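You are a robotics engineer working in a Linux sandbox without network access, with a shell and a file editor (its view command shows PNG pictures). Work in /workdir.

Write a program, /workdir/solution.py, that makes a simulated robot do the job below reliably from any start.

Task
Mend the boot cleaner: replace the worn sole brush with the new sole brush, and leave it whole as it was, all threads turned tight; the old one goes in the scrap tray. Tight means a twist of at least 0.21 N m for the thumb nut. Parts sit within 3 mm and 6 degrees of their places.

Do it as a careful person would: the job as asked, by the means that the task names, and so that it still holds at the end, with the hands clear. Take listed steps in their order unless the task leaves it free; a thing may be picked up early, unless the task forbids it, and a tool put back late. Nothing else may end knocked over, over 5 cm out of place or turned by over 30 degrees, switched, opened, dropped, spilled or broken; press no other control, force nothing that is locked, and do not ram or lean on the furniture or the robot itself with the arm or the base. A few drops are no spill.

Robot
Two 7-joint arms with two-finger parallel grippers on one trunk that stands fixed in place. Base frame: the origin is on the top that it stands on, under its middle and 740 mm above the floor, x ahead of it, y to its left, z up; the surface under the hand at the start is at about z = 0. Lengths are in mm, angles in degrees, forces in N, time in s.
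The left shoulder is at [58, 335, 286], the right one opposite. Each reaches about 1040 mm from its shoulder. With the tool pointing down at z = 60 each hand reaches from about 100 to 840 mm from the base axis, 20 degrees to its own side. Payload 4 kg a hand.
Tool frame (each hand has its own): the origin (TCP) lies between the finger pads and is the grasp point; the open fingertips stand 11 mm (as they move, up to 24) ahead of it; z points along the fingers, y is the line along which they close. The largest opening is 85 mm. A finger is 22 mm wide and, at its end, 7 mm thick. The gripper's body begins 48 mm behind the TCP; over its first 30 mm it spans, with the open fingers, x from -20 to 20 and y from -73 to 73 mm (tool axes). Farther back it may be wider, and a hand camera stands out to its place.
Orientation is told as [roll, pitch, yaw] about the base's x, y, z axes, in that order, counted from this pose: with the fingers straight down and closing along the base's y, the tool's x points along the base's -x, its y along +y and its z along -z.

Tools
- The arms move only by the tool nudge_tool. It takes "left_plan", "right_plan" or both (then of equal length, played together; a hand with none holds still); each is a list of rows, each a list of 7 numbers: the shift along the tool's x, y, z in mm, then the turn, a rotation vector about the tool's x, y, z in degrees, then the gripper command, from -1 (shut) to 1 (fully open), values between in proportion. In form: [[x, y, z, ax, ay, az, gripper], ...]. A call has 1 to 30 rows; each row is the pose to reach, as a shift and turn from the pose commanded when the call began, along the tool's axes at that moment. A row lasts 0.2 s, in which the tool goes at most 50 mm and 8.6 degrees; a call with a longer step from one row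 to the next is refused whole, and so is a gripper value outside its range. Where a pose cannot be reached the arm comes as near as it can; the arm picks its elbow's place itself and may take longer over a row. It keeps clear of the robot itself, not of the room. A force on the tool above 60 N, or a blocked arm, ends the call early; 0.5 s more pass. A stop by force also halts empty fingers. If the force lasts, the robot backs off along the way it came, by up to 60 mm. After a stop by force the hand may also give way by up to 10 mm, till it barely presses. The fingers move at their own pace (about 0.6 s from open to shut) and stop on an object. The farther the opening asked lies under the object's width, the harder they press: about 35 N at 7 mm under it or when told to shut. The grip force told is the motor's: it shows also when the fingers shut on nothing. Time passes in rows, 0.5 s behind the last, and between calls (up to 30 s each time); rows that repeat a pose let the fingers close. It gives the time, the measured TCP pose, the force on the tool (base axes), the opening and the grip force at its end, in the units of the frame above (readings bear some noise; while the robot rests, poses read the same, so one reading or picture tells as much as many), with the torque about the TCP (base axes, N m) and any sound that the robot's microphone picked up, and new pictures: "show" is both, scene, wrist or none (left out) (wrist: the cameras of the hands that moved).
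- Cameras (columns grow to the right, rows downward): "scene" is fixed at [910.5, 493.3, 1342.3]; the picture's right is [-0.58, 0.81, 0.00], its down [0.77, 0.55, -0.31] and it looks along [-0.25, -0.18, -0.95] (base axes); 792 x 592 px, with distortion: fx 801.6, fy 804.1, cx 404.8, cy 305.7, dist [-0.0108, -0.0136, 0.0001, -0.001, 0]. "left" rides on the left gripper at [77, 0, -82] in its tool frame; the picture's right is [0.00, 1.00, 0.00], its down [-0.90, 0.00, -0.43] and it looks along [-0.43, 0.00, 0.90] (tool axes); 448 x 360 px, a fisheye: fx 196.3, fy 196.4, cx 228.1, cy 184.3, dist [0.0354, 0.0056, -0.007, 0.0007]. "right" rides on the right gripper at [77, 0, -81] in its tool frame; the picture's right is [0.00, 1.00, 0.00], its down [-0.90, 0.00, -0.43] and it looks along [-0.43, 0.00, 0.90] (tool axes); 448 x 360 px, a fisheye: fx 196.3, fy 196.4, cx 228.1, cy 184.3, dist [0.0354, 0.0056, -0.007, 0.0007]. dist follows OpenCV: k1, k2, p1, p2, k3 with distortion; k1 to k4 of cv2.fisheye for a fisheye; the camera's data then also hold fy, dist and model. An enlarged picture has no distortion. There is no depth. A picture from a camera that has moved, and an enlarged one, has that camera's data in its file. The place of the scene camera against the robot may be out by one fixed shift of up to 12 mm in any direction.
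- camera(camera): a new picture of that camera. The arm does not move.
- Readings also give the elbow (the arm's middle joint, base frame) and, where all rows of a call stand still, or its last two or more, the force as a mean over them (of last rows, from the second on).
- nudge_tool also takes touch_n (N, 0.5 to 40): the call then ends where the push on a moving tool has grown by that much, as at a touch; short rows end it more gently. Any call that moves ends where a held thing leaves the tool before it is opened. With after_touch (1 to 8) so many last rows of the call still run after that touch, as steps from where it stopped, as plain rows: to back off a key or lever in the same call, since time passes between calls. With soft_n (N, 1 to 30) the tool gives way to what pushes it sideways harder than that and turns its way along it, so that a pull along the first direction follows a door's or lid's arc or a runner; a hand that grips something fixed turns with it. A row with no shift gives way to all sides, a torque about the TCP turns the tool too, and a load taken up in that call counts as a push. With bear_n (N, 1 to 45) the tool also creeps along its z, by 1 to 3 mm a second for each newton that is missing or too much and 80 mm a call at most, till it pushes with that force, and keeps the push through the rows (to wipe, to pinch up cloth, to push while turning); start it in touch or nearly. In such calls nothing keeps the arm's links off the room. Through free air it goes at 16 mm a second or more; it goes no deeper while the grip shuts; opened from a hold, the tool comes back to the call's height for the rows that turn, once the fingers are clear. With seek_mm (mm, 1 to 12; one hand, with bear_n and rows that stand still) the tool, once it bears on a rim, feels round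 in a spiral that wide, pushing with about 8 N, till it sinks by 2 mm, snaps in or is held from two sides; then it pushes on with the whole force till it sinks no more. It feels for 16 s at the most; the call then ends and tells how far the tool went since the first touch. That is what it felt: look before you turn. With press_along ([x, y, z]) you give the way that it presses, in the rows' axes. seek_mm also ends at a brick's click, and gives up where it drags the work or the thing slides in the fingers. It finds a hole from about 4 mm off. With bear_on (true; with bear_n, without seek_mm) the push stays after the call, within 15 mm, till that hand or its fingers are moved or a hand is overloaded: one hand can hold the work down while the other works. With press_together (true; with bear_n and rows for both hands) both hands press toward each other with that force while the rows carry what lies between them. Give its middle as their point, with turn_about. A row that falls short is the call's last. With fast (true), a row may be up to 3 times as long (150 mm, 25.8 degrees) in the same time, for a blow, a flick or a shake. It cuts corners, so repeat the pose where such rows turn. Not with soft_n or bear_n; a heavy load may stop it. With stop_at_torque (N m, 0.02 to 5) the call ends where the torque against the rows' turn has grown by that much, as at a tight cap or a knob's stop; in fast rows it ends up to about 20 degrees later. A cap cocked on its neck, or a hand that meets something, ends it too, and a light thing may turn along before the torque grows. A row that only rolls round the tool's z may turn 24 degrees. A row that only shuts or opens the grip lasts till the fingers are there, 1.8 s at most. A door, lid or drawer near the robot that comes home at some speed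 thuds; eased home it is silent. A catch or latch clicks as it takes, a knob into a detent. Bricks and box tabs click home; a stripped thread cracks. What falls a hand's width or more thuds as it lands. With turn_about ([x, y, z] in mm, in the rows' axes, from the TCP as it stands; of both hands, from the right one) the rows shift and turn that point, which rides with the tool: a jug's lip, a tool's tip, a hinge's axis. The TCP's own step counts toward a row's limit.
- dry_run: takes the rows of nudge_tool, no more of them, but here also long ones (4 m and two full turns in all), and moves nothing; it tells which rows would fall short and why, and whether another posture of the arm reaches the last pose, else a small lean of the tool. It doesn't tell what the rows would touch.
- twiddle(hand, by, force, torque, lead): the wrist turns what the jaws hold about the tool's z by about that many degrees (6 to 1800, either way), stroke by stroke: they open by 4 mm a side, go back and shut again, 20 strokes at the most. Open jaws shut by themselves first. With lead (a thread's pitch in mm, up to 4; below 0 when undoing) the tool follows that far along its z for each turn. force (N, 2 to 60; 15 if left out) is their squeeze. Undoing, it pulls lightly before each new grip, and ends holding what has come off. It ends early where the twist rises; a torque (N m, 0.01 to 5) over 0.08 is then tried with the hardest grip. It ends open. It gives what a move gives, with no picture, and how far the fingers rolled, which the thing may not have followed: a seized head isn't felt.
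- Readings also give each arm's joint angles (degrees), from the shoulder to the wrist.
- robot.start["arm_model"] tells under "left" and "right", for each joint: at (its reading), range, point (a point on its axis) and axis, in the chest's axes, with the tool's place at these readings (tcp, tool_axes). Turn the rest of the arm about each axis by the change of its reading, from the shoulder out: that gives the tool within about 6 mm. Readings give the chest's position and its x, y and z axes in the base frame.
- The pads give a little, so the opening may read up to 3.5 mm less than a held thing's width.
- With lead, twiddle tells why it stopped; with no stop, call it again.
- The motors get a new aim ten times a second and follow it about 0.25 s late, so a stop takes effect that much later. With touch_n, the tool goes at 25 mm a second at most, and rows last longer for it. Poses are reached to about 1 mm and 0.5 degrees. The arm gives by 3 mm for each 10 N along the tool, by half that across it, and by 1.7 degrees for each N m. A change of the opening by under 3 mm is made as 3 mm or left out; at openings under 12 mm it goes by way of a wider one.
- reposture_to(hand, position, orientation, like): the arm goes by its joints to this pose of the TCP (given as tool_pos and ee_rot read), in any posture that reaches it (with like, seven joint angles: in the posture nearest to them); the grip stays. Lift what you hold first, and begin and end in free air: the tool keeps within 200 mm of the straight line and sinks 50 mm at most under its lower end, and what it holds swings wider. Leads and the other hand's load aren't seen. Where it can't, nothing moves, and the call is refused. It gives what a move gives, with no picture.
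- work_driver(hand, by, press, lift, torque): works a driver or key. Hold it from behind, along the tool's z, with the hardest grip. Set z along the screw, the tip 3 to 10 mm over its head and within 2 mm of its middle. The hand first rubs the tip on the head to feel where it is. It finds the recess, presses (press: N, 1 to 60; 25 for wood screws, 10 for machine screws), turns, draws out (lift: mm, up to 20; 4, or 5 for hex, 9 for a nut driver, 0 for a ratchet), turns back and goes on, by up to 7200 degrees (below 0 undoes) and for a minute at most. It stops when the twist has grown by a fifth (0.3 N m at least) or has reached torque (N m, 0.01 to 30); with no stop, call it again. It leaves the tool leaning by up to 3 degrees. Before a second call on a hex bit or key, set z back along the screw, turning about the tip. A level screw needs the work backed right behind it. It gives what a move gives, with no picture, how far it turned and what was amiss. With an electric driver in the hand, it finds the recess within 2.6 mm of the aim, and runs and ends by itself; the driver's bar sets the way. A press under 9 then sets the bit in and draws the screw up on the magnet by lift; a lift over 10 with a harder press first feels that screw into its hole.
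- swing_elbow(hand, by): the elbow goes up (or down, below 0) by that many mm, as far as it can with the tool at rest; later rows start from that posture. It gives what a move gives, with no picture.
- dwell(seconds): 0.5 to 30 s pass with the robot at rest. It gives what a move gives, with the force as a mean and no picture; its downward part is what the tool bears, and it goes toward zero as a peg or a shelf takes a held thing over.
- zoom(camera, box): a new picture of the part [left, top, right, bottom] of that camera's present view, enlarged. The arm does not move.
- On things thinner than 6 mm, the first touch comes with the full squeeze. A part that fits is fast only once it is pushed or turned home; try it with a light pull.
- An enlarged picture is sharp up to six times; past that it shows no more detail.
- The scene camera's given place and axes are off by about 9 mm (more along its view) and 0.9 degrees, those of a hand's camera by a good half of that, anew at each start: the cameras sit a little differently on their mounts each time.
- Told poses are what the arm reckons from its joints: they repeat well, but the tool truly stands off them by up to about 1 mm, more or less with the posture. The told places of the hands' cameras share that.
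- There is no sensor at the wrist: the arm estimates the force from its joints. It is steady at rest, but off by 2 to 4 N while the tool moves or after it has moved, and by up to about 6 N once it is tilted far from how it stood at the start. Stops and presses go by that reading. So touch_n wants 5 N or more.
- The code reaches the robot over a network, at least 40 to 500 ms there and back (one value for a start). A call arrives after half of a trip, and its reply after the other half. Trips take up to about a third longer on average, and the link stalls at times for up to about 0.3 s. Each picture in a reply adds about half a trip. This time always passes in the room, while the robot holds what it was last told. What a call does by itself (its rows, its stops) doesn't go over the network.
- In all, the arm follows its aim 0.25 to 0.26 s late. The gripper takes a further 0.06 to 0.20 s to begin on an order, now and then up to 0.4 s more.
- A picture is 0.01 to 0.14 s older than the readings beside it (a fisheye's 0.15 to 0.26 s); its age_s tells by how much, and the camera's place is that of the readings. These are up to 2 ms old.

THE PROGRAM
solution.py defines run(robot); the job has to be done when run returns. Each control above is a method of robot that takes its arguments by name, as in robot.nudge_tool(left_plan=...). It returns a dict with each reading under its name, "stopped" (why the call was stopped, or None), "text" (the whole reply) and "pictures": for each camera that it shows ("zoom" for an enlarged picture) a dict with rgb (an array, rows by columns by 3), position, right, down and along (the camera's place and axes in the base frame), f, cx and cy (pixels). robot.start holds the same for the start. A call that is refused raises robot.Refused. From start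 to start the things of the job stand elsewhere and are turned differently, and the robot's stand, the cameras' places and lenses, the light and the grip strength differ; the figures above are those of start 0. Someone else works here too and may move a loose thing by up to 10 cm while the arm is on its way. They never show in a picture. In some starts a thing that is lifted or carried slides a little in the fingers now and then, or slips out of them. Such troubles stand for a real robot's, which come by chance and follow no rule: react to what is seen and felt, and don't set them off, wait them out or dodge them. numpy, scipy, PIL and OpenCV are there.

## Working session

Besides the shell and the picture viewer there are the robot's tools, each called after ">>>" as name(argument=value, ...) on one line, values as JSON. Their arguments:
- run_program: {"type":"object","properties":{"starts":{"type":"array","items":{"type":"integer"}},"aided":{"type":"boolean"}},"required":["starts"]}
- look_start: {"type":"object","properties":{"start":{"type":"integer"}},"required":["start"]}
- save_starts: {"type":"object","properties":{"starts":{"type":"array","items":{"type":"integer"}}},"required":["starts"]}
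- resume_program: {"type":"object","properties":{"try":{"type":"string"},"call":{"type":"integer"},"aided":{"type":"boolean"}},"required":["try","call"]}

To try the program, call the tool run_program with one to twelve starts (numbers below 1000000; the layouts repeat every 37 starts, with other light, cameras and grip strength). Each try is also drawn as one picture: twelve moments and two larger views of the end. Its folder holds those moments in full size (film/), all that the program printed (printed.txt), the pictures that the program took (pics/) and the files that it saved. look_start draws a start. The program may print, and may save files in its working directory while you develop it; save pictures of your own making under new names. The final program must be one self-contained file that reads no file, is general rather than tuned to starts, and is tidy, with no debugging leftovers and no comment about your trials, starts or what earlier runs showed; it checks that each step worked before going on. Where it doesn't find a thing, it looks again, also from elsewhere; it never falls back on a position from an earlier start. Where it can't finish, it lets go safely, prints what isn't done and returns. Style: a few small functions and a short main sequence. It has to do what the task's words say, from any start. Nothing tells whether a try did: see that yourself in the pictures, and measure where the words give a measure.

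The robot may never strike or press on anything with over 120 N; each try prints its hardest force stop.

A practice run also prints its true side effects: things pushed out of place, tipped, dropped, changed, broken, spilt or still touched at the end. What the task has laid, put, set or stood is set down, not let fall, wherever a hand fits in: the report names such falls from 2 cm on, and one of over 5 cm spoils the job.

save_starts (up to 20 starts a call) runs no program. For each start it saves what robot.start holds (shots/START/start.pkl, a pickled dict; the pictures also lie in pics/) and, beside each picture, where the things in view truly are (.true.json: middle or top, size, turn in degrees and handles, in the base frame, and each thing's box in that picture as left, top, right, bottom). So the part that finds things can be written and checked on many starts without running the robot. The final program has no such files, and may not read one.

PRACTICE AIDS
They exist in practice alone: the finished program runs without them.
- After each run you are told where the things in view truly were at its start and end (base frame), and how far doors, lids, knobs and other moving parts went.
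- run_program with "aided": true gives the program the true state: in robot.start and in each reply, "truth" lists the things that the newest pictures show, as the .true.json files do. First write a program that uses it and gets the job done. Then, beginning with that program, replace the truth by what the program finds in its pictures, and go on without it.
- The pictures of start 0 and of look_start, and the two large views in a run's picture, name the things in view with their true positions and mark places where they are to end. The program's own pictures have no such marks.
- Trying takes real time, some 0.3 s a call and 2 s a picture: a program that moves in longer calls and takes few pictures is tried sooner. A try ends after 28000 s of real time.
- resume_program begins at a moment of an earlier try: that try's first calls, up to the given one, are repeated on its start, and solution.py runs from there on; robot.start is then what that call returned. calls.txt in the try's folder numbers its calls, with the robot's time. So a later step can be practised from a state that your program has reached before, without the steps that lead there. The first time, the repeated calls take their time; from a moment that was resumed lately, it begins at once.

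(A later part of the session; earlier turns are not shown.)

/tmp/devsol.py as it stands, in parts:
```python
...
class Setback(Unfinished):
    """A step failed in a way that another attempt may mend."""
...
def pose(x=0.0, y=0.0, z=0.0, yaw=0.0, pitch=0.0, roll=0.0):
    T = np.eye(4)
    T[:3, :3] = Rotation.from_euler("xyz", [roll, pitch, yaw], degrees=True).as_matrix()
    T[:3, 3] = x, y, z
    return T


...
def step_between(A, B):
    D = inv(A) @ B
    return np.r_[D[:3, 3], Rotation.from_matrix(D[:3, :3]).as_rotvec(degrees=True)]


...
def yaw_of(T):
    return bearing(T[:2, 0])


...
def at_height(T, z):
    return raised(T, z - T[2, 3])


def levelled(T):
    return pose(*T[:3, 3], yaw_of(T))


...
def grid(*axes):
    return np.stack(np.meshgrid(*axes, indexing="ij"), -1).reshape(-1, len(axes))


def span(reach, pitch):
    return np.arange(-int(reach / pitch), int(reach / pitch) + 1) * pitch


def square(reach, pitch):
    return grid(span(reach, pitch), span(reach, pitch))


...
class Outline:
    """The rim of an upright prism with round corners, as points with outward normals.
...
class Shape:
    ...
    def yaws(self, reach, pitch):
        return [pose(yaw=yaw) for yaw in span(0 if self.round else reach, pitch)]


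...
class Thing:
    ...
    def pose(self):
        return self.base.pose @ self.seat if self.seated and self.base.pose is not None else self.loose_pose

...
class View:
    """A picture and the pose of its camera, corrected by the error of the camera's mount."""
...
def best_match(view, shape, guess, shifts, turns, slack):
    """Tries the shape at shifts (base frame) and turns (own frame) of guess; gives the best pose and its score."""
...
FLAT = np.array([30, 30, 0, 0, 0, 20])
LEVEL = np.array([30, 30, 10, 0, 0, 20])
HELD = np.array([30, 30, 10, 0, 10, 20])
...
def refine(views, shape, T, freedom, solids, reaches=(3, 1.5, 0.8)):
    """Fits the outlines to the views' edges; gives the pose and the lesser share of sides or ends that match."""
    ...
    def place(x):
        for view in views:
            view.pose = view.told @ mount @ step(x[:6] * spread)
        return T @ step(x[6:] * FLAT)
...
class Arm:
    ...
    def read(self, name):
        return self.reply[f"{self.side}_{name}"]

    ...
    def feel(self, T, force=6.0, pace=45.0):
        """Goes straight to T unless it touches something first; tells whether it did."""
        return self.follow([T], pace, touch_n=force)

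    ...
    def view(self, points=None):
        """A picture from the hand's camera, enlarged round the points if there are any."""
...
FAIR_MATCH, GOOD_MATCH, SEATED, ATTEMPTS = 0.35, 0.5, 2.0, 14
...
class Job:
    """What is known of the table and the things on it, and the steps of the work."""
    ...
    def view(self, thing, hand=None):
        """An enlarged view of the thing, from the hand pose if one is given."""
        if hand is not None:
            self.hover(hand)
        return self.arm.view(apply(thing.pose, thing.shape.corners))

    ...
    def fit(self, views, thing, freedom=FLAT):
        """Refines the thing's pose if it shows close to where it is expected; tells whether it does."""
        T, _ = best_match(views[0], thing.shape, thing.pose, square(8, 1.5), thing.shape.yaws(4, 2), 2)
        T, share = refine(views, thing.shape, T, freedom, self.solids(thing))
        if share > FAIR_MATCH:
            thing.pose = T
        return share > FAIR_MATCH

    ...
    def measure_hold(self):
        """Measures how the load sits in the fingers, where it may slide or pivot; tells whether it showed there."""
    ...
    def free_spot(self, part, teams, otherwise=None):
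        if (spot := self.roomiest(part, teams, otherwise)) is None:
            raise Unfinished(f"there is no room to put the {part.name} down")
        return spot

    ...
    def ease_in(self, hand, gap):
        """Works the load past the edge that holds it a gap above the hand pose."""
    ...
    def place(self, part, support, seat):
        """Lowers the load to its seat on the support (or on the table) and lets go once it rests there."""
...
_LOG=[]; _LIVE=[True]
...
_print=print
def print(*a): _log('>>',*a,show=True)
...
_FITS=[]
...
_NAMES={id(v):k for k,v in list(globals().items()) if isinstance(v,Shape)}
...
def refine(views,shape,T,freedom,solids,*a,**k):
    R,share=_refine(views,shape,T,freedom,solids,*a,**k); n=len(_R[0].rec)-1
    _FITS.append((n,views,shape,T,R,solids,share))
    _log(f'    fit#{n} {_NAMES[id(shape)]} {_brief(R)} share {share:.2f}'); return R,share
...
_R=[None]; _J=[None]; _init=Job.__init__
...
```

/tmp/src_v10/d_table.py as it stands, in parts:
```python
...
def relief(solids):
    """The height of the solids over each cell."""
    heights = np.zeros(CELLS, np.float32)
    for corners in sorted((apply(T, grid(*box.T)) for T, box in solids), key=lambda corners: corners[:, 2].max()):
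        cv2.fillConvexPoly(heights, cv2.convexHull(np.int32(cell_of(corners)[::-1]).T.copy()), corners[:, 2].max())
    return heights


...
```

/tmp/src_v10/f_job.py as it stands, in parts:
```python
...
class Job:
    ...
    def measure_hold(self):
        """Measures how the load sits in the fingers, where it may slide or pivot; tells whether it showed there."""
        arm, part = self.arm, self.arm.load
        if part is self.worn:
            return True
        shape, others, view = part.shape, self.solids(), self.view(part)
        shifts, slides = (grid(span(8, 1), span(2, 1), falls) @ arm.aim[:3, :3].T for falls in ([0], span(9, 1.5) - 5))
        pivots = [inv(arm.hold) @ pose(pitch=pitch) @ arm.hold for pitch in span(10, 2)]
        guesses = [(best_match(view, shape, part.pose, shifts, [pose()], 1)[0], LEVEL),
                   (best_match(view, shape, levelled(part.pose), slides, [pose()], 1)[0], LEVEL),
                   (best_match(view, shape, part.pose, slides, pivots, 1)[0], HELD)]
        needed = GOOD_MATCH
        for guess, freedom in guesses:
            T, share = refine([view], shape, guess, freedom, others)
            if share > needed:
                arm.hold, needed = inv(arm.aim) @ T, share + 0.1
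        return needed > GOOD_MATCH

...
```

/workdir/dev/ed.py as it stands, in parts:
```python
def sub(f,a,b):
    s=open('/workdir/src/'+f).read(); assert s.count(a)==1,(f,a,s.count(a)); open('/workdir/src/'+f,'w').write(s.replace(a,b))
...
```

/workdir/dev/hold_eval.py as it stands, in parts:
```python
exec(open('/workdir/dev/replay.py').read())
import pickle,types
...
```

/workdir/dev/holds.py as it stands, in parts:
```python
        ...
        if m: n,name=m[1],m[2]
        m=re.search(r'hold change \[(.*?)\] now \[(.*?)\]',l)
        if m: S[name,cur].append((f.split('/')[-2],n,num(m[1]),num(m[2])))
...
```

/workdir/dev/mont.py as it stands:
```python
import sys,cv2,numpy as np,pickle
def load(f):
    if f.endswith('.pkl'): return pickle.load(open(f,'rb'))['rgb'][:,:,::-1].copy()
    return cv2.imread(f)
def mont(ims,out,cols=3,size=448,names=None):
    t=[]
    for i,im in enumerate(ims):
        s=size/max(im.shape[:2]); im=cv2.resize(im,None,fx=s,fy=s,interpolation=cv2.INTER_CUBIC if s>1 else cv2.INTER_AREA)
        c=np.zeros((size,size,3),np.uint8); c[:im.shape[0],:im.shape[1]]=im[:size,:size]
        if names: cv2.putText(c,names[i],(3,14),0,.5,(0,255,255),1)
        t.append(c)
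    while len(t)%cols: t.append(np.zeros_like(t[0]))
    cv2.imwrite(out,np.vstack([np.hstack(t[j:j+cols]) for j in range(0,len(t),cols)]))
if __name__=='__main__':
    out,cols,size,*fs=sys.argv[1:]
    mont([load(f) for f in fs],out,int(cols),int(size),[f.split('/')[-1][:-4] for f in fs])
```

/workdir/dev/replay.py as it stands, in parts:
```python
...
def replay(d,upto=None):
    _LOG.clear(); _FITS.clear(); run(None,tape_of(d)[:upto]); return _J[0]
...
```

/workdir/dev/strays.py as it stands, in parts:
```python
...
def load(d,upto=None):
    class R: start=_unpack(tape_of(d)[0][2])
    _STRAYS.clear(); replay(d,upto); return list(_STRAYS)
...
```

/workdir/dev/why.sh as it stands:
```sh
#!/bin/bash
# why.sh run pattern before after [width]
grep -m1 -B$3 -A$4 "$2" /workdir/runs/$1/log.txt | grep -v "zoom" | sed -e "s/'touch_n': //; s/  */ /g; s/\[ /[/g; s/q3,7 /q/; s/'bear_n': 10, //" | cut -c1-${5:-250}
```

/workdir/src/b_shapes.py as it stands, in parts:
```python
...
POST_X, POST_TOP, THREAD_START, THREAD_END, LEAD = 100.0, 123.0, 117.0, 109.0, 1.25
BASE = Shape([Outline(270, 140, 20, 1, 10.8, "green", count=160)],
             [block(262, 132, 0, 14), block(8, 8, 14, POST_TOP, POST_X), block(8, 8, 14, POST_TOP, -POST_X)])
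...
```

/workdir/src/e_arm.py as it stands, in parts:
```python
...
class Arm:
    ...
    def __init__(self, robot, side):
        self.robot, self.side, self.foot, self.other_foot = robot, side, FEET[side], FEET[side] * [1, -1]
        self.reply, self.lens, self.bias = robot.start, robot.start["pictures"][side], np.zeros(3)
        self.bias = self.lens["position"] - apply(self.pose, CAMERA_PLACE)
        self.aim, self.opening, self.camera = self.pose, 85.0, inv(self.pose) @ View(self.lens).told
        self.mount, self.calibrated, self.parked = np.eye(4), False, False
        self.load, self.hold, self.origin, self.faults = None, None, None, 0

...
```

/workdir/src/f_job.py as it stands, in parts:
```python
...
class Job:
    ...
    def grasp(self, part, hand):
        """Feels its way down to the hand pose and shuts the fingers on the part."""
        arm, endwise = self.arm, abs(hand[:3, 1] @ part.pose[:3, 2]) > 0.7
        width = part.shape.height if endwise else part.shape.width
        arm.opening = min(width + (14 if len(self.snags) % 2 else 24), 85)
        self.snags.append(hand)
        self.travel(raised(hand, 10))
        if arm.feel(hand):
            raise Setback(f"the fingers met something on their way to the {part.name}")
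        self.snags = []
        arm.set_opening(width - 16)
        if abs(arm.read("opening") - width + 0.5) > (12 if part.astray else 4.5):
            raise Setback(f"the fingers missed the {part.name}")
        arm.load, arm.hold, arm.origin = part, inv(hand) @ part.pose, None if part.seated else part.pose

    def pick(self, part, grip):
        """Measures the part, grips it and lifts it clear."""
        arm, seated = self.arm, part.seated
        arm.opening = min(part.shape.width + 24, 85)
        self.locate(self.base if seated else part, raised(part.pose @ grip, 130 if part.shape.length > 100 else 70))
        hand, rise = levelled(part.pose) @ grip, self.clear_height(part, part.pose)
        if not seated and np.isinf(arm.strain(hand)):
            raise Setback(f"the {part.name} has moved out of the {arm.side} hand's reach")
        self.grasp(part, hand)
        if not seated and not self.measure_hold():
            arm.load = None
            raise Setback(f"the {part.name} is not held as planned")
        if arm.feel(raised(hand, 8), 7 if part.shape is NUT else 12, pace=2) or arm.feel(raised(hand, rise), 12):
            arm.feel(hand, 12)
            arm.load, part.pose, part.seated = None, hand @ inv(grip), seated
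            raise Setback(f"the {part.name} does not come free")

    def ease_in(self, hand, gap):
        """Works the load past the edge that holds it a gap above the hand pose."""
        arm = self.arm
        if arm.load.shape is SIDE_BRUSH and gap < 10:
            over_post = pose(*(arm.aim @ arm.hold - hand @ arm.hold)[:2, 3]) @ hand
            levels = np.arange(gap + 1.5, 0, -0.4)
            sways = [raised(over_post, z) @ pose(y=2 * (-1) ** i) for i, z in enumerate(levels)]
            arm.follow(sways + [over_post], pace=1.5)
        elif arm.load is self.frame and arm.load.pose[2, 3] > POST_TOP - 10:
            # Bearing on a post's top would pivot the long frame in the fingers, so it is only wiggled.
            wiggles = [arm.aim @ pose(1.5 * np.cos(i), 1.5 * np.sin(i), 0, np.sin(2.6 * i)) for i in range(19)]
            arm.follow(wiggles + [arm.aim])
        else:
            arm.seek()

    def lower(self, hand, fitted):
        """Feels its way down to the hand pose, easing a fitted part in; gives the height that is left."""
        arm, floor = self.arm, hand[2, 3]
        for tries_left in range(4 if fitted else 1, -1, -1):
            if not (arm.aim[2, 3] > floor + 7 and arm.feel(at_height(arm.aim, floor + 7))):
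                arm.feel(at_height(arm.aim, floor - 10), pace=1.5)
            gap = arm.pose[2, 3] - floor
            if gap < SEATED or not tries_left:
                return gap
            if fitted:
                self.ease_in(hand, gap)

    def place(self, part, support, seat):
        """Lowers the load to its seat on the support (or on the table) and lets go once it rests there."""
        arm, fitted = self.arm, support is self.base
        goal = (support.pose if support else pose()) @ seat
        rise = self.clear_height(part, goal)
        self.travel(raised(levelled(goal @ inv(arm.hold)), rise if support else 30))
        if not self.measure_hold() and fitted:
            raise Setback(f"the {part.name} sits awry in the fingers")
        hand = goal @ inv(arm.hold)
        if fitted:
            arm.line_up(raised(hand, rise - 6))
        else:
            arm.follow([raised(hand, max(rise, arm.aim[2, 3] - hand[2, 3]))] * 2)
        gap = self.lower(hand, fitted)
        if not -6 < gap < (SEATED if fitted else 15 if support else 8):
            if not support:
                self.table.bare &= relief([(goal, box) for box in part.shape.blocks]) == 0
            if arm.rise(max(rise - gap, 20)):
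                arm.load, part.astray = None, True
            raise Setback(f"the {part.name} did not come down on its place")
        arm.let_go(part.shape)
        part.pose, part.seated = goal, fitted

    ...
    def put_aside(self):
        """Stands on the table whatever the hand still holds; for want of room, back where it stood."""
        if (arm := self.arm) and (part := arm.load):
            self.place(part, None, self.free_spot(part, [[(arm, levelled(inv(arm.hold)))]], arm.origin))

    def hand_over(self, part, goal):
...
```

```bash
cd /workdir; python3 - <<'E'
import glob,re
for f in sorted(glob.glob('runs/03[689]*/log.txt')):
    cur=None
    for l in open(f):
        if l.startswith('place side brush base'): cur=[]
        elif cur is not None and l.startswith('  #') and ' p[' in l: cur.append(l)
        elif cur and l.startswith('    lowered'):
            k=[i for i,x in enumerate(cur) if 'touch_n' in x][0]
            s=''.join('S' if 'seek_mm' in x else 't' if 'touch_n' in x else 'w' for x in cur[k:])
            if 'w' in s: print(f.split('/')[1],cur[-1].split()[0],s,l.strip()[22:])
            cur=None
E
```

```text
036_start74 #302 tStStwwwt  [ 1.4 -2.3  0.9  0.  -0.1  0. ]
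036_start74 #327 tStwwwt  [-2.1 -1.5  0.9 -0.  -0.  -0.1]
036_start78 #351 tStStwwt  [-3.3  0.8 -1.2 -0.1 -0.   0.1]
036_start84 #278 ttwwwt  [-0.9 -0.1 -0.1  0.   0.2 -0.5]
036_start84 #304 tStwwwt  [-0.9 -0.5 -0.5  0.1 -0.2  0.1]
036_start86 #244 ttwwt  [-0.3  1.  -1.1 -0.1  0.2 -0.3]
036_start86 #279 tSttwwwtwwwt  [-2.7  1.4 -0.7 -0.   0.1  0. ]
036_start90 #290 tStStwwwt  [-1.3 -1.7  0.8  0.2  0.   0.2]
038_start55 #295 tStStwwwtwwwt  [-2.7 -0.1  0.   0.2 -0.3 -0.1]
038_start58 #292 tStwwwt  [-1.2 -0.1  0.3  0.  -0.2  0.2]
038_start60 #299 tStwwt  [-2.2  0.3 -0.9 -0.1 -0.   0.2]
038_start61 #271 tSttwwwt  [ 0.6  1.5 -0.7 -0.1  0.1 -0.1]
038_start61 #301 ttwwwt  [-1.2  0.1 -0.6 -0.3  0.3 -0.1]
038_start74 #357 tStStwwwt  [ 0.8  0.3  0.2  0.1  0.2 -0.1]
038_start78 #286 tStwwwt  [-2.3 -0.7 -0.5 -0.   0.1  0.1]
038_start81 #277 tSttwwwt  [-2.   1.3 -0.3 -0.1 -0.3 -0. ]
038_start81 #310 tStwwwt  [-0.6  0.5 -0.3  0.2 -0.1  0. ]
038_start83 #288 tSttwwwt  [-1.2  0.3  0.6 -0.2  0.  -0.2]
038_start83 #318 tStwwwt  [-1.9  0.3 -0.   0.   0.1 -0.2]
039_start39 #281 tSttwwtwwtwwt  [-4.2 -0.8  2.4  0.  -0.2  0.2]
039_start41 #291 ttwwwt  [ 0.2  0.4 -0.6  0.1 -0.  -0.1]
039_start44 #306 tStwwwt  [-1.6  1.4  1.  -0.1 -0.3 -0.1]
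039_start45 #320 tStwwwt  [-1.4  1.1  0.3  0.   0.  -0.1]
039_start45 #353 ttwwwt  [-1.1 -0.1 -1.   0.1  0.2  0.2]
039_start46 #281 tSttwwwt  [-1.2  1.2  0.3  0.2  0.1  0.1]
039_start46 #307 tStwwwt  [-2.2 -0.5  0.6  0.   0.1 -0.2]
039_start49 #272 tStwwwt  [-1.  -0.4  0.2  0.1 -0.1 -0.2]
039_start50 #325 tStStwwwt  [-3.  -1.3 -0.4  0.   0.  -0.1]
039_start50 #361 ttwwwtwwwt  [-0.6 -0.3 -0.7 -0.  -0.   0.1]
039_start87 #287 tSttwwwtwwwtwwwt  [-2.2  1.1  4.3 -0.   0.  -0.2]
```

```bash
cd /workdir; python3 - <<'E'
import pickle
t=pickle.load(open('runs/039_start88/tape.pkl','rb'))
for n in (206,207,208):
    print(n,[l for l in t[n][2]['text'].split('\n') if not l.startswith(('left','chest'))], t[n][2]['stopped'])
print(t[207][1])
E
grep -h "hardest\|force stop" -r runs/039_start88/printed.txt | head -3; bash dev/why.sh 039_start38 "fingers met" 6 14 170
```

```text
206 ['time: 625.7', 'right_tool_pos: [908.4, -219.1, 36.6]', 'right_ee_rot: [25.6, 4.6, -92.0]', 'right_ft_force: [0.8, -0.6, 1.1]', 'right_torque: [-0.05, -0.09, -0.09]', 'right_opening: 73.9', 'right_grip_force: 0.1', 'right_joint angles: [7.6, 77.9, 1.3, 22.9, -1.6, 53.3, 80.1]', 'right_elbow: [469.0, -280.8, 374.1]', "right joints allow a turn about the tool's z of: [260.0, -100.0]"] None
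207 ['time: 627.8', 'right_tool_pos: [911.7, -218.7, 51.4]', 'right_ee_rot: [26.6, 4.6, -91.9]', 'right_ft_force: [0.8, -1.4, 11.6]', 'right_mean force: [0.3, -1.16, 8.56]', 'right_torque: [-0.2, 0.19, -0.04]', 'right_opening: 42.0', 'right_grip_force: 43.3', 'right_joint angles: [7.6, 76.6, 1.4, 23.7, -1.5, 52.7, 80.0]', 'right_elbow: [466.0, -280.8, 383.2]', "right joints allow a turn about the tool's z of: [260.0, -100.0]"] None
208 ['time: 631.6', 'right_tool_pos: [752.3, -157.9, 82.9]', 'right_ee_rot: [24.5, 4.8, -74.0]', 'right_ft_force: [2.4, -0.2, 0.0]', 'right_mean force: [2.18, -0.2, 0.05]', 'right_torque: [-0.07, 0.16, -0.04]', 'right_opening: 41.3', 'right_grip_force: 39.7', 'right_joint angles: [7.5, 52.2, -7.1, 73.5, -1.9, 30.5, 95.7]', 'right_elbow: [390.1, -292.0, 543.9]', "right joints allow a turn about the tool's z of: [310.0, -120.0]"] None
{'right_plan': [[-0.0, 0.0, -0.0, -0.0, 0.0, -0.0, -0.19999999999999996]]}
locate new sole brush
 #206 r 15 t553.4 p[242.8 280.5 156.5] r[0.4 0.2 -21.7] F[-0.4 0.8 -1. ] Tz0.04 o74.1/0.1 q-37,70 
 fit#207 NEW_BRUSH [216.6 288.6 0. -19.7 0. 0. ] share 1.00
 #208 r 9 t556.1 p[240. 280.2 75.2] r[0.2 0.2 -19.9] F[-0.5 1. -0.1] Tz0.1 o74.1/0.0 q-36,69 
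 #209 r 2 {6.0} t558.0 p[239.8 280.4 54.6] r[0. 0.2 -19.9] F[-0.2 1.2 1.3] Tz0.0 o74.1/0.8 q-35,69 ['STOP2 touch']
>> the fingers met something on their way to the new sole brush; trying again
 #210 r 1 t559.0 p[240.1 280.8 56. ] r[0. 0.1 -19.9] F[0.4 1.3 2.5] Tz0.12 o67.9/0.3 q-35,69 
 #211 r 1 {15} t560.9 p[240.2 279.8 84.6] r[0.1 0.2 -19.9] F[-1.7 1. 0.3] Tz0.02 o67.9/0.1 q-36,69 
move new sole brush base
locate base
 #212 r 16 t564.7 p[210.7 -62.9 177.8] r[0. 0.3 -84.7] F[0.2 1.2 0.8] Tz0.18 o67.9/0.0 q-31,26 
 fit#213 BASE [209.5 -36. 0. -84.4 0. 0. ] share 0.93
pick new sole brush
locate new sole brush
 #214 r 15 t568.8 p[241.3 279.4 155.7] r[0.5 0.2 -19.9] F[-0.2 0.6 1. ] Tz0.0 o74.1/0.1 q-37,71 
 fit#215 NEW_BRUSH [216.5 279.8 0. -21.9 0. 0. ] share 0.09
 #216 r 18 t573.2 p[200.8 229.7 269.9] r[0. 0.1 -104.4] F[-0.3 -0.4 0.4] Tz-0.01 o74.1/0.0 q-21,-8 
 #217 camera {'camera': 'right'}
```

```bash
cd /workdir; cat > /tmp/e.py <<'E'
exec(open('/workdir/dev/ed.py').read())
sub('b_shapes','Outline(270, 140, 20, 1, 10.8,','Outline(270, 140, 20, 10.8, 10.8,')
sub('f_job','''        if not seated and not self.measure_hold():
            arm.load = None
            raise Setback(f"the {part.name} is not held as planned")
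''','''        if not seated and part is not self.worn:
            if not self.fit([self.view(part)], part):
                arm.load = None
                raise Setback(f"the {part.name} is not held as planned")
            arm.hold = inv(arm.aim) @ part.pose
''')
sub('f_job','''    def ease_in(self, hand, gap):
        """Works the load past the edge that holds it a gap above the hand pose."""''','''    def ease_in(self, hand, gap, attempt):
        """Works the load past the edge that holds it a gap above the hand pose, more widely at each attempt."""''')
sub('f_job','pose(y=2 * (-1) ** i)','pose(y=(1.5 + attempt / 2) * (-1) ** i)')
sub('f_job','''        for tries_left in range(4 if fitted else 1, -1, -1):
            if not (arm.aim[2, 3] > floor + 7 and arm.feel(at_height(arm.aim, floor + 7))):
                arm.feel(at_height(arm.aim, floor - 10), pace=1.5)
            gap = arm.pose[2, 3] - floor
            if gap < SEATED or not tries_left:
                return gap
            if fitted:
                self.ease_in(hand, gap)
''','''        for attempt in range(6 if fitted else 2):
            if fitted and attempt:
                self.ease_in(hand, arm.pose[2, 3] - floor, attempt)
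            if not (arm.aim[2, 3] > floor + 7 and arm.feel(at_height(arm.aim, floor + 7))):
                arm.feel(at_height(arm.aim, floor - 10), pace=1.5)
            if arm.pose[2, 3] < floor + SEATED:
                break
        return arm.pose[2, 3] - floor
''')
sub('f_job','''                self.table.bare &= relief([(goal, box) for box in part.shape.blocks]) == 0
''','''                self.table.bare &= relief([(goal, box) for box in part.shape.blocks]) == 0
                part.astray, arm.baulked = arm.baulked, True  # at a second spot, the hold is to blame
''')
sub('f_job','''        arm.load, arm.hold, arm.origin = part, inv(hand) @ part.pose, None if part.seated else part.pose
''','''        arm.load, arm.hold, arm.baulked = part, inv(hand) @ part.pose, False
        arm.origin = None if part.seated else part.pose
''')
sub('e_arm','self.load, self.hold, self.origin, self.faults = None, None, None, 0','self.load, self.hold, self.origin, self.baulked, self.faults = None, None, None, False, 0')
sub('f_job','''            self.place(part, None, self.free_spot(part, [[(arm, levelled(inv(arm.hold)))]], arm.origin))
''','''            grip = at_height(levelled(inv(arm.hold)), part.shape.grips[0][2, 3])
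            self.place(part, None, self.free_spot(part, [[(arm, grip)]], arm.origin))
''')
E
cat dev/ed.py; python3 /tmp/e.py; cat src/d_table.py
```

```text
def sub(f,a,b):
    s=open('/workdir/src/'+f).read(); assert s.count(a)==1,(f,a,s.count(a)); open('/workdir/src/'+f,'w').write(s.replace(a,b))
def swap(f,start,end,new):
    s=open('/workdir/src/'+f).read(); assert s.count(start)==1,(f,start); i=s.index(start); j=s.index(end,i) if end else len(s)
    open('/workdir/src/'+f,'w').write(s[:i]+new+s[j:])

# ---------------------------------------------------------------- the table

CELL, TALL = 5.0, 290.0
CORNER, CELLS = np.array([-400.0, -850.0]), (320, 340)
RASTER = (CELL * grid(*map(np.arange, CELLS), [0]) + [*CORNER, 0]).reshape(*CELLS, 3)
FEET = {"left": np.array([60.0, 330.0]), "right": np.array([60.0, -330.0])}
MAST = np.array([-55.0, 0.0])
TRUNK = [(pose(*foot), block(86, 86, 0, 340)) for foot in FEET.values()] + [
    (pose(), block(130, 96, 0, 110, x=-17)), (pose(), block(156, 56, 0, 110)), (pose(*MAST), block(44, 44, 0, 900))]


def cell_of(points):
    cells = np.clip(np.round((points[..., :2] - CORNER) / CELL).astype(int), 0, np.subtract(CELLS, 1))
    return cells[..., 0], cells[..., 1]


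def relief(solids):
    """The height of the solids over each cell."""
    heights = np.zeros(CELLS, np.float32)
    for corners in sorted((apply(T, grid(*box.T)) for T, box in solids), key=lambda corners: corners[:, 2].max()):
        cv2.fillConvexPoly(heights, cv2.convexHull(np.int32(cell_of(corners)[::-1]).T.copy()), corners[:, 2].max())
    return heights


def between_edges(steps, occupied):
    """Which lines of cells may be table and which surely are, given the long straight steps along them."""
    lines, used, edges = np.arange(len(steps)), np.flatnonzero(occupied), np.flatnonzero(steps > 300 / CELL)
    ends = np.array([edges[edges < used[0]].max(initial=0), edges[edges > used[-1]].min(initial=len(steps))])
    sure = np.where(np.abs(ends - used[[0, -1]]) < 200 / CELL, ends, used[[0, -1]])
    return [(lines > first) & (lines < last) for first, last in (ends, sure)]


class Table:
    """Where the top is bare of unknown things, where one stands (tall), where it is surely there (firm),
    and how far each cell lies from its edges (inland)."""

    def __init__(self):
        self.bare = self.firm = self.inland = np.zeros(CELLS, bool)
        self.tall = ~self.bare

    def chart(self, views, solids):
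        occupied = relief(solids) > 0
        nearby = ndimage.binary_dilation(occupied, iterations=12) & ~ndimage.binary_dilation(occupied, iterations=4)
        bare, foreign, steps = np.zeros(CELLS), np.zeros(CELLS), [0, 0]
        for view in views:
            colours = view.sample(view.project(RASTER))
            colours[hidden(view.pose[:3, 3], RASTER, solids + view.solids)] = np.nan
            change = cv2.blur(np.nan_to_num(colours - np.nanmedian(colours[nearby], axis=0), nan=9), (3, 3))
            light = change.mean(2)
            seen, tint = light < 0.8, norm(change - light[..., None], axis=2)
            like = (tint < 0.04) & (np.abs(light) < 0.5)
            bare, foreign = bare + like, foreign + (seen & ~like)
            for axis in (0, 1):
                ahead, behind = np.roll(change, 2, axis), np.roll(change, -2, axis)
                jump = norm(ahead - behind, axis=2) + 3 * (ahead - behind).std(axis=2)
                edge = (jump > 0.15) & (jump < 3) & (np.roll(like, 3, axis) | np.roll(like, -3, axis))
                runs = ndimage.binary_opening(edge, np.ones((1, 20) if axis == 0 else (20, 1)))
                steps[axis] = np.maximum(steps[axis], runs.sum(1 - axis))
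        core = ndimage.binary_erosion(occupied, iterations=3)
        maybe, sure = map(np.outer, *(between_edges(steps[axis], core.any(1 - axis)) for axis in (0, 1)))
        self.bare = maybe & ndimage.binary_opening((bare > foreign) | occupied, iterations=3)
        self.inland = CELL * ndimage.distance_transform_edt(np.pad(maybe, 1))[1:-1, 1:-1]
        self.firm = ndimage.binary_erosion(sure, iterations=6)
        self.tall = maybe & ndimage.binary_opening((bare <= foreign) & (foreign > 0), iterations=5)

    def heights(self, solids, margin=10):
        size = 1 + 2 * round(margin / CELL)
        return cv2.dilate(np.maximum(relief(solids), np.float32(TALL) * self.tall), np.ones((size, size), np.uint8))

    def room(self, solids):
        """How far each cell lies from the next one that is not bare."""
        return CELL * ndimage.distance_transform_edt(self.bare & (relief(solids) == 0))


def headroom(heights, points):
    return (points[..., 2] - heights[cell_of(points)]).min(-1)Traceback (most recent call last):
  File "/tmp/e.py", line 2, in <module>
    sub('b_shapes','Outline(270, 140, 20, 1, 10.8,','Outline(270, 140, 20, 10.8, 10.8,')
    ~~~^^^^^^^^^^^^^^^^^^^^^^^^^^^^^^^^^^^^^^^^^^^^^^^^^^^^^^^^^^^^^^^^^^^^^^^^^^^^^^^^^
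  File "<string>", line 2, in sub
FileNotFoundError: [Errno 2] No such file or directory: '/workdir/src/b_shapes'
```

```bash
cd /workdir; sed -i "s/sub('b_shapes'/sub('b_shapes.py'/; s/sub('f_job'/sub('f_job.py'/; s/sub('e_arm'/sub('e_arm.py'/" /tmp/e.py; python3 /tmp/e.py; cat > /tmp/q.py <<'E'
exec(open('/workdir/dev/replay.py').read())
for d in sys.argv[1:]:
    try: replay(d)
    except BaseException as e: _print(e)
    _print(d,_LOG[-2:])
    for i,l in enumerate(_LOG):
        if 'hold change' in l and 'SIDE' in _LOG[i-1]: _print(_LOG[i-1][:14],l)
        if l.startswith('    fit') and ' o' in _LOG[i-2] and _LOG[i-2].split(' o')[-1].split('/')[1][:2] not in('0.','-0') and 'fit' not in _LOG[i+1] : _print('  first',l)
E
python3 /tmp/q.py 039_start39 039_start43 | cut -c1-150
```

```text
039_start39 ['TAPE MISMATCH 112 nudge_tool zoom', 'calls 111 time 353.8 cpu 15']Traceback (most recent call last):
  File "/tmp/q.py", line 8, in <module>
    if l.startswith('    fit') and ' o' in _LOG[i-2] and _LOG[i-2].split(' o')[-1].split('/')[1][:2] not in('0.','-0') and 'fit' not in _LOG[i+1] : _print('  first',l)
                                                         ~~~~~~~~~~~~~~~~~~~~~~~~~~~~~~~~~~~~^^^
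IndexError: list index out of range
```

```bash
cd /workdir; cat dev/build.py | head -30; ls /tmp/src_v10
```

```text
"""build.py [final] [stop=N] [at=N] [tape files...] [extra=file]"""
import sys,glob
src=''.join(open(f).read().rstrip('\n')+'\n\n' for f in sorted(glob.glob('/workdir/src/[a-z]_*.py'))).rstrip('\n')+'\n'
def dev(args=[]):
    o=dict(a.split('=') for a in args if '=' in a)
    return src+f"\n_STOP={o.get('stop',99999)};_AT={o.get('at',0)};_TAPES={['/workdir/runs/'+a+'/tape.pkl' for a in args if '=' not in a]}\n"+(open(o['extra']).read() if 'extra' in o else '')+open('/workdir/dev/hook.py').read()
if __name__=='__main__':
    open('/workdir/solution.py','w').write(src if 'final' in sys.argv else dev(sys.argv[1:]))
a_geometry.py
b_shapes.py
c_vision.py
d_table.py
e_arm.py
f_job.py
```

```bash
cd /workdir; sed -i "s#glob.glob('/workdir/src/\[a-z\]_\*.py')#glob.glob(os.environ.get('SRC','/workdir/src')+'/[a-z]_*.py')#; s/^import sys,glob/import sys,glob,os/" dev/build.py
cat > /tmp/col2.py <<'E'
exec(open('/workdir/dev/replay.py').read())
d=sys.argv[1]; H=[]
_m=Job.measure_hold
def mh(s):
    part=s.arm.load; h=s.arm.hold.copy(); T=part.pose.copy(); k=len(_FITS); r=_m(s)
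    if len(_FITS)>k:
        v=_FITS[-1][1][0]; H.append((len(_R[0].rec)-1,_NAMES[id(part.shape)],v.lens,inv(v.told)@v.pose,v.solids,s.solids(),T,s.arm.aim.copy(),h,s.arm.hold.copy(),T[2,3]<1))
    return r
Job.measure_hold=mh
try: replay(d)
except BaseException as e: _print(e)
pickle.dump(H,open(f'/tmp/hold_{d}.pkl','wb')); _print(d,len(H),_LOG[-1])
E
ls runs | grep ^039 | SRC=/tmp/src_v10 xargs -P 2 -n1 python3 /tmp/col2.py 2>&1 | tail -12
cat > /tmp/q.py <<'E'
import sys,pickle,glob
for f in 'a_geometry b_shapes c_vision'.split(): exec(open(f'/workdir/src/{f}.py').read())
np.set_printoptions(precision=1,suppress=True,linewidth=200)
R={}
for f in sorted(glob.glob('/tmp/hold_039*.pkl')):
    for n,name,lens,mount,vs,solids,T0,aim,h0,h1,first in pickle.load(open(f,'rb')):
        if not first: continue
        v=View(lens,mount); v.solids=vs; shape=globals()[name]
        T,_=best_match(v,shape,T0,square(8,1.5),shape.yaws(4,2),2); T,share=refine([v],shape,T,FLAT,solids)
        R.setdefault(name,[]).append(f'{share:.2f}'+(f'({f[-6:-4]}#{n} {step_between(T0,T)[:2]})' if norm(step_between(T0,T)[:2])>2 else ''))
for k,v in R.items(): print(k,' '.join(sorted(v)))
E
python3 /tmp/q.py
```

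```text
039_start38 17 calls 435 time 1217.4 cpu 20
039_start39 20 calls 431 time 1134.7 cpu 21
039_start41 17 calls 416 time 1121.4 cpu 19
039_start43 18 calls 467 time 1306.7 cpu 32
039_start44 17 calls 405 time 1161.6 cpu 20
039_start45 17 calls 456 time 1317.7 cpu 19
039_start46 17 calls 405 time 1097.2 cpu 19
039_start49 17 calls 398 time 1055.0 cpu 21
039_start50 18 calls 463 time 1229.4 cpu 23
039_start54 17 calls 419 time 1102.6 cpu 20
039_start87 13 calls 552 time 1468.0 cpu 36
039_start88 17 calls 323 time 931.9 cpu 28
NEW_BRUSH 0.63 0.96 0.96 1.00 1.00 1.00 1.00 1.00 1.00 1.00 1.00 1.00
FRAME 0.50 0.71 0.81 0.88 0.89 0.90 0.90 0.95 0.97 0.98 1.00
SIDE_BRUSH 0.55 0.60 0.64 0.65 0.71 0.73 0.73 0.74 0.76 0.76 0.76 0.78 0.79 0.79 0.81 0.81 0.81 0.81 0.82 0.82 0.83 0.84 0.84 0.85 0.90
NUT 0.75 0.80 0.87 0.88 0.89 0.89 0.89 0.90 0.90 0.90 0.90 0.90 0.93 0.95 0.95 0.95 0.95 0.95 0.97 1.00 1.00
```

```bash
cd /workdir; cat > /tmp/q.py <<'E'
import sys,pickle,glob
for f in 'a_geometry b_shapes c_vision'.split(): exec(open(f'/workdir/src/{f}.py').read())
np.set_printoptions(precision=1,suppress=True,linewidth=200)
for f in sorted(glob.glob('/tmp/hold_039*.pkl')):
    for n,name,lens,mount,vs,others,T0,aim,h0,h1,first in pickle.load(open(f,'rb')):
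        if name!='SIDE_BRUSH' or abs(yaw_of(h0))<90: continue
        view=View(lens,mount); view.solids=vs; shape=globals()[name]
        hold=pose(0,0.4,-66,yaw_of(h0)); P=aim@hold
        shifts, slides = (grid(span(8, 1), span(2, 1), falls) @ aim[:3, :3].T for falls in ([0], span(9, 1.5) - 5))
        pivots = [inv(hold) @ pose(pitch=pitch) @ hold for pitch in span(10, 2)]
        guesses = [(best_match(view, shape, P, shifts, [pose()], 1)[0], FLAT),(best_match(view, shape, P, shifts, [pose()], 1)[0], LEVEL),
                   (best_match(view, shape, levelled(P), slides, [pose()], 1)[0], LEVEL),
                   (best_match(view, shape, P, slides, pivots, 1)[0], HELD)]
        o=[]
        for g,fr in guesses:
            T,s=refine([view],shape,g,fr,others); o.append(f'{step_between(P,T)[[0,2,4]]}{s:.2f}')
        print(f[-6:-4],n,int(first),*o)
E
python3 /tmp/q.py
```

```text
38 162 0 [ 0.2  0.  -0. ]0.69 [ 0.5  0.2 -0. ]0.65 [ 0.4  0.2 -0. ]0.66 [0.1 0.1 0.3]0.64
38 298 1 [-0.6  0.  -0. ]0.63 [ 0.5  0.9 -0. ]0.63 [ 0.5  0.9 -0. ]0.63 [-0.4  0.5  0.4]0.63
38 302 0 [-0.6  0.   0. ]0.97 [ 0.5  0.8 -0. ]0.95 [0.5 0.8 0. ]0.95 [ 0.8  0.9 -0.2]0.97
39 258 1 [-0.  0. -0.]0.88 [7.  6.4 0. ]0.68 [7.  6.4 0. ]0.68 [11.8  6.9 -4.4]0.76
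39 263 0 [-0.1  0.   0. ]0.73 [-0.7 -0.6  0. ]0.78 [-0.6 -0.5  0. ]0.76 [-2.  -0.8  0.9]0.78
39 284 0 [-0.3  0.  -0. ]0.80 [-0.9 -0.6 -0. ]0.80 [-0.9 -0.6 -0. ]0.80 [-2.4 -0.9  1. ]0.80
39 297 1 [0.9 0.  0. ]0.71 [-0.5 -1.3  0. ]0.76 [-0.5 -1.3  0. ]0.76 [ 6.4  2.8 -2.4]0.59
39 301 0 [0.9 0.  0. ]0.71 [-0.4 -1.3 -0. ]0.76 [-0.4 -1.3 -0. ]0.76 [ 5.9  2.6 -2. ]0.66
41 143 0 [-1.3  0.   0. ]0.71 [0. 1. 0.]0.76 [0. 1. 0.]0.76 [ 0.3  1.1 -0.2]0.76
41 276 1 [-0.6 -0.   0. ]0.83 [-0.5  0.1 -0. ]0.83 [-0.5  0.1  0. ]0.83 [-2.3 -0.   1.6]0.83
41 280 0 [-0.2  0.  -0. ]1.00 [-0.5 -0.2 -0. ]1.00 [-0.5 -0.2 -0. ]1.00 [-1.4 -0.2  0.8]1.00
43 139 0 [ 1.1  0.  -0. ]0.85 [ 0.1 -0.9 -0. ]0.90 [ 0.1 -0.9  0. ]0.90 [ 6.7  3.4 -1.7]0.69
43 257 1 [0.8 0.  0. ]0.76 [-0.7 -1.3  0. ]1.00 [-0.7 -1.3 -0. ]1.00 [ 6.7  3.1 -2.2]0.69
43 262 0 [3.9 0.  0. ]0.67 [ 0.3 -3.1 -0. ]0.78 [ 0.3 -3.1  0. ]0.81 [-4.4 -3.   4.4]1.00
49 140 0 [0.8 0.  0. ]0.68 [-0.6 -1.1  0. ]1.00 [-0.6 -1.1  0. ]1.00 [-1.7 -1.2  0.8]1.00
50 158 0 [ 4.4 -0.  -0. ]0.55 [ 6.3  2.2 -0. ]0.39 [ 0.6 -2.7  0. ]0.59 [-4.1 -2.8  4.3]0.78
54 170 0 [1.4 0.  0. ]0.80 [ 1.  -0.4 -0. ]0.75 [ 1.  -0.4  0. ]0.75 [-4.3 -1.4  3.8]0.78
54 274 1 [-0.9 -0.   0. ]0.80 [-0.5  0.4 -0. ]0.80 [-0.6  0.3  0. ]0.80 [-2.5 -0.1  1.5]0.78
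54 279 0 [-0.6  0.  -0. ]0.88 [-0.5  0.1 -0. ]0.88 [-0.5  0.1  0. ]0.90 [-1.3  0.   0.6]0.88
87 159 0 [ 0.9  0.  -0. ]0.83 [-0.5 -1.3  0. ]0.97 [-0.5 -1.3 -0. ]0.97 [-1.  -1.3  0.4]0.97
```

```bash
cd /workdir; cat > /tmp/e.py <<'E'
exec(open('/workdir/dev/ed.py').read())
sub('f_job.py','''        guesses = [(best_match(view, shape, part.pose, shifts, [pose()], 1)[0], LEVEL),
''','''        shifted = best_match(view, shape, part.pose, shifts, [pose()], 1)[0]
        guesses = [(shifted, LEVEL), (shifted, FLAT),
''')
E
python3 /tmp/e.py; cp -r src /tmp/src_v11; python3 dev/build.py
```

```text
(no output)
```

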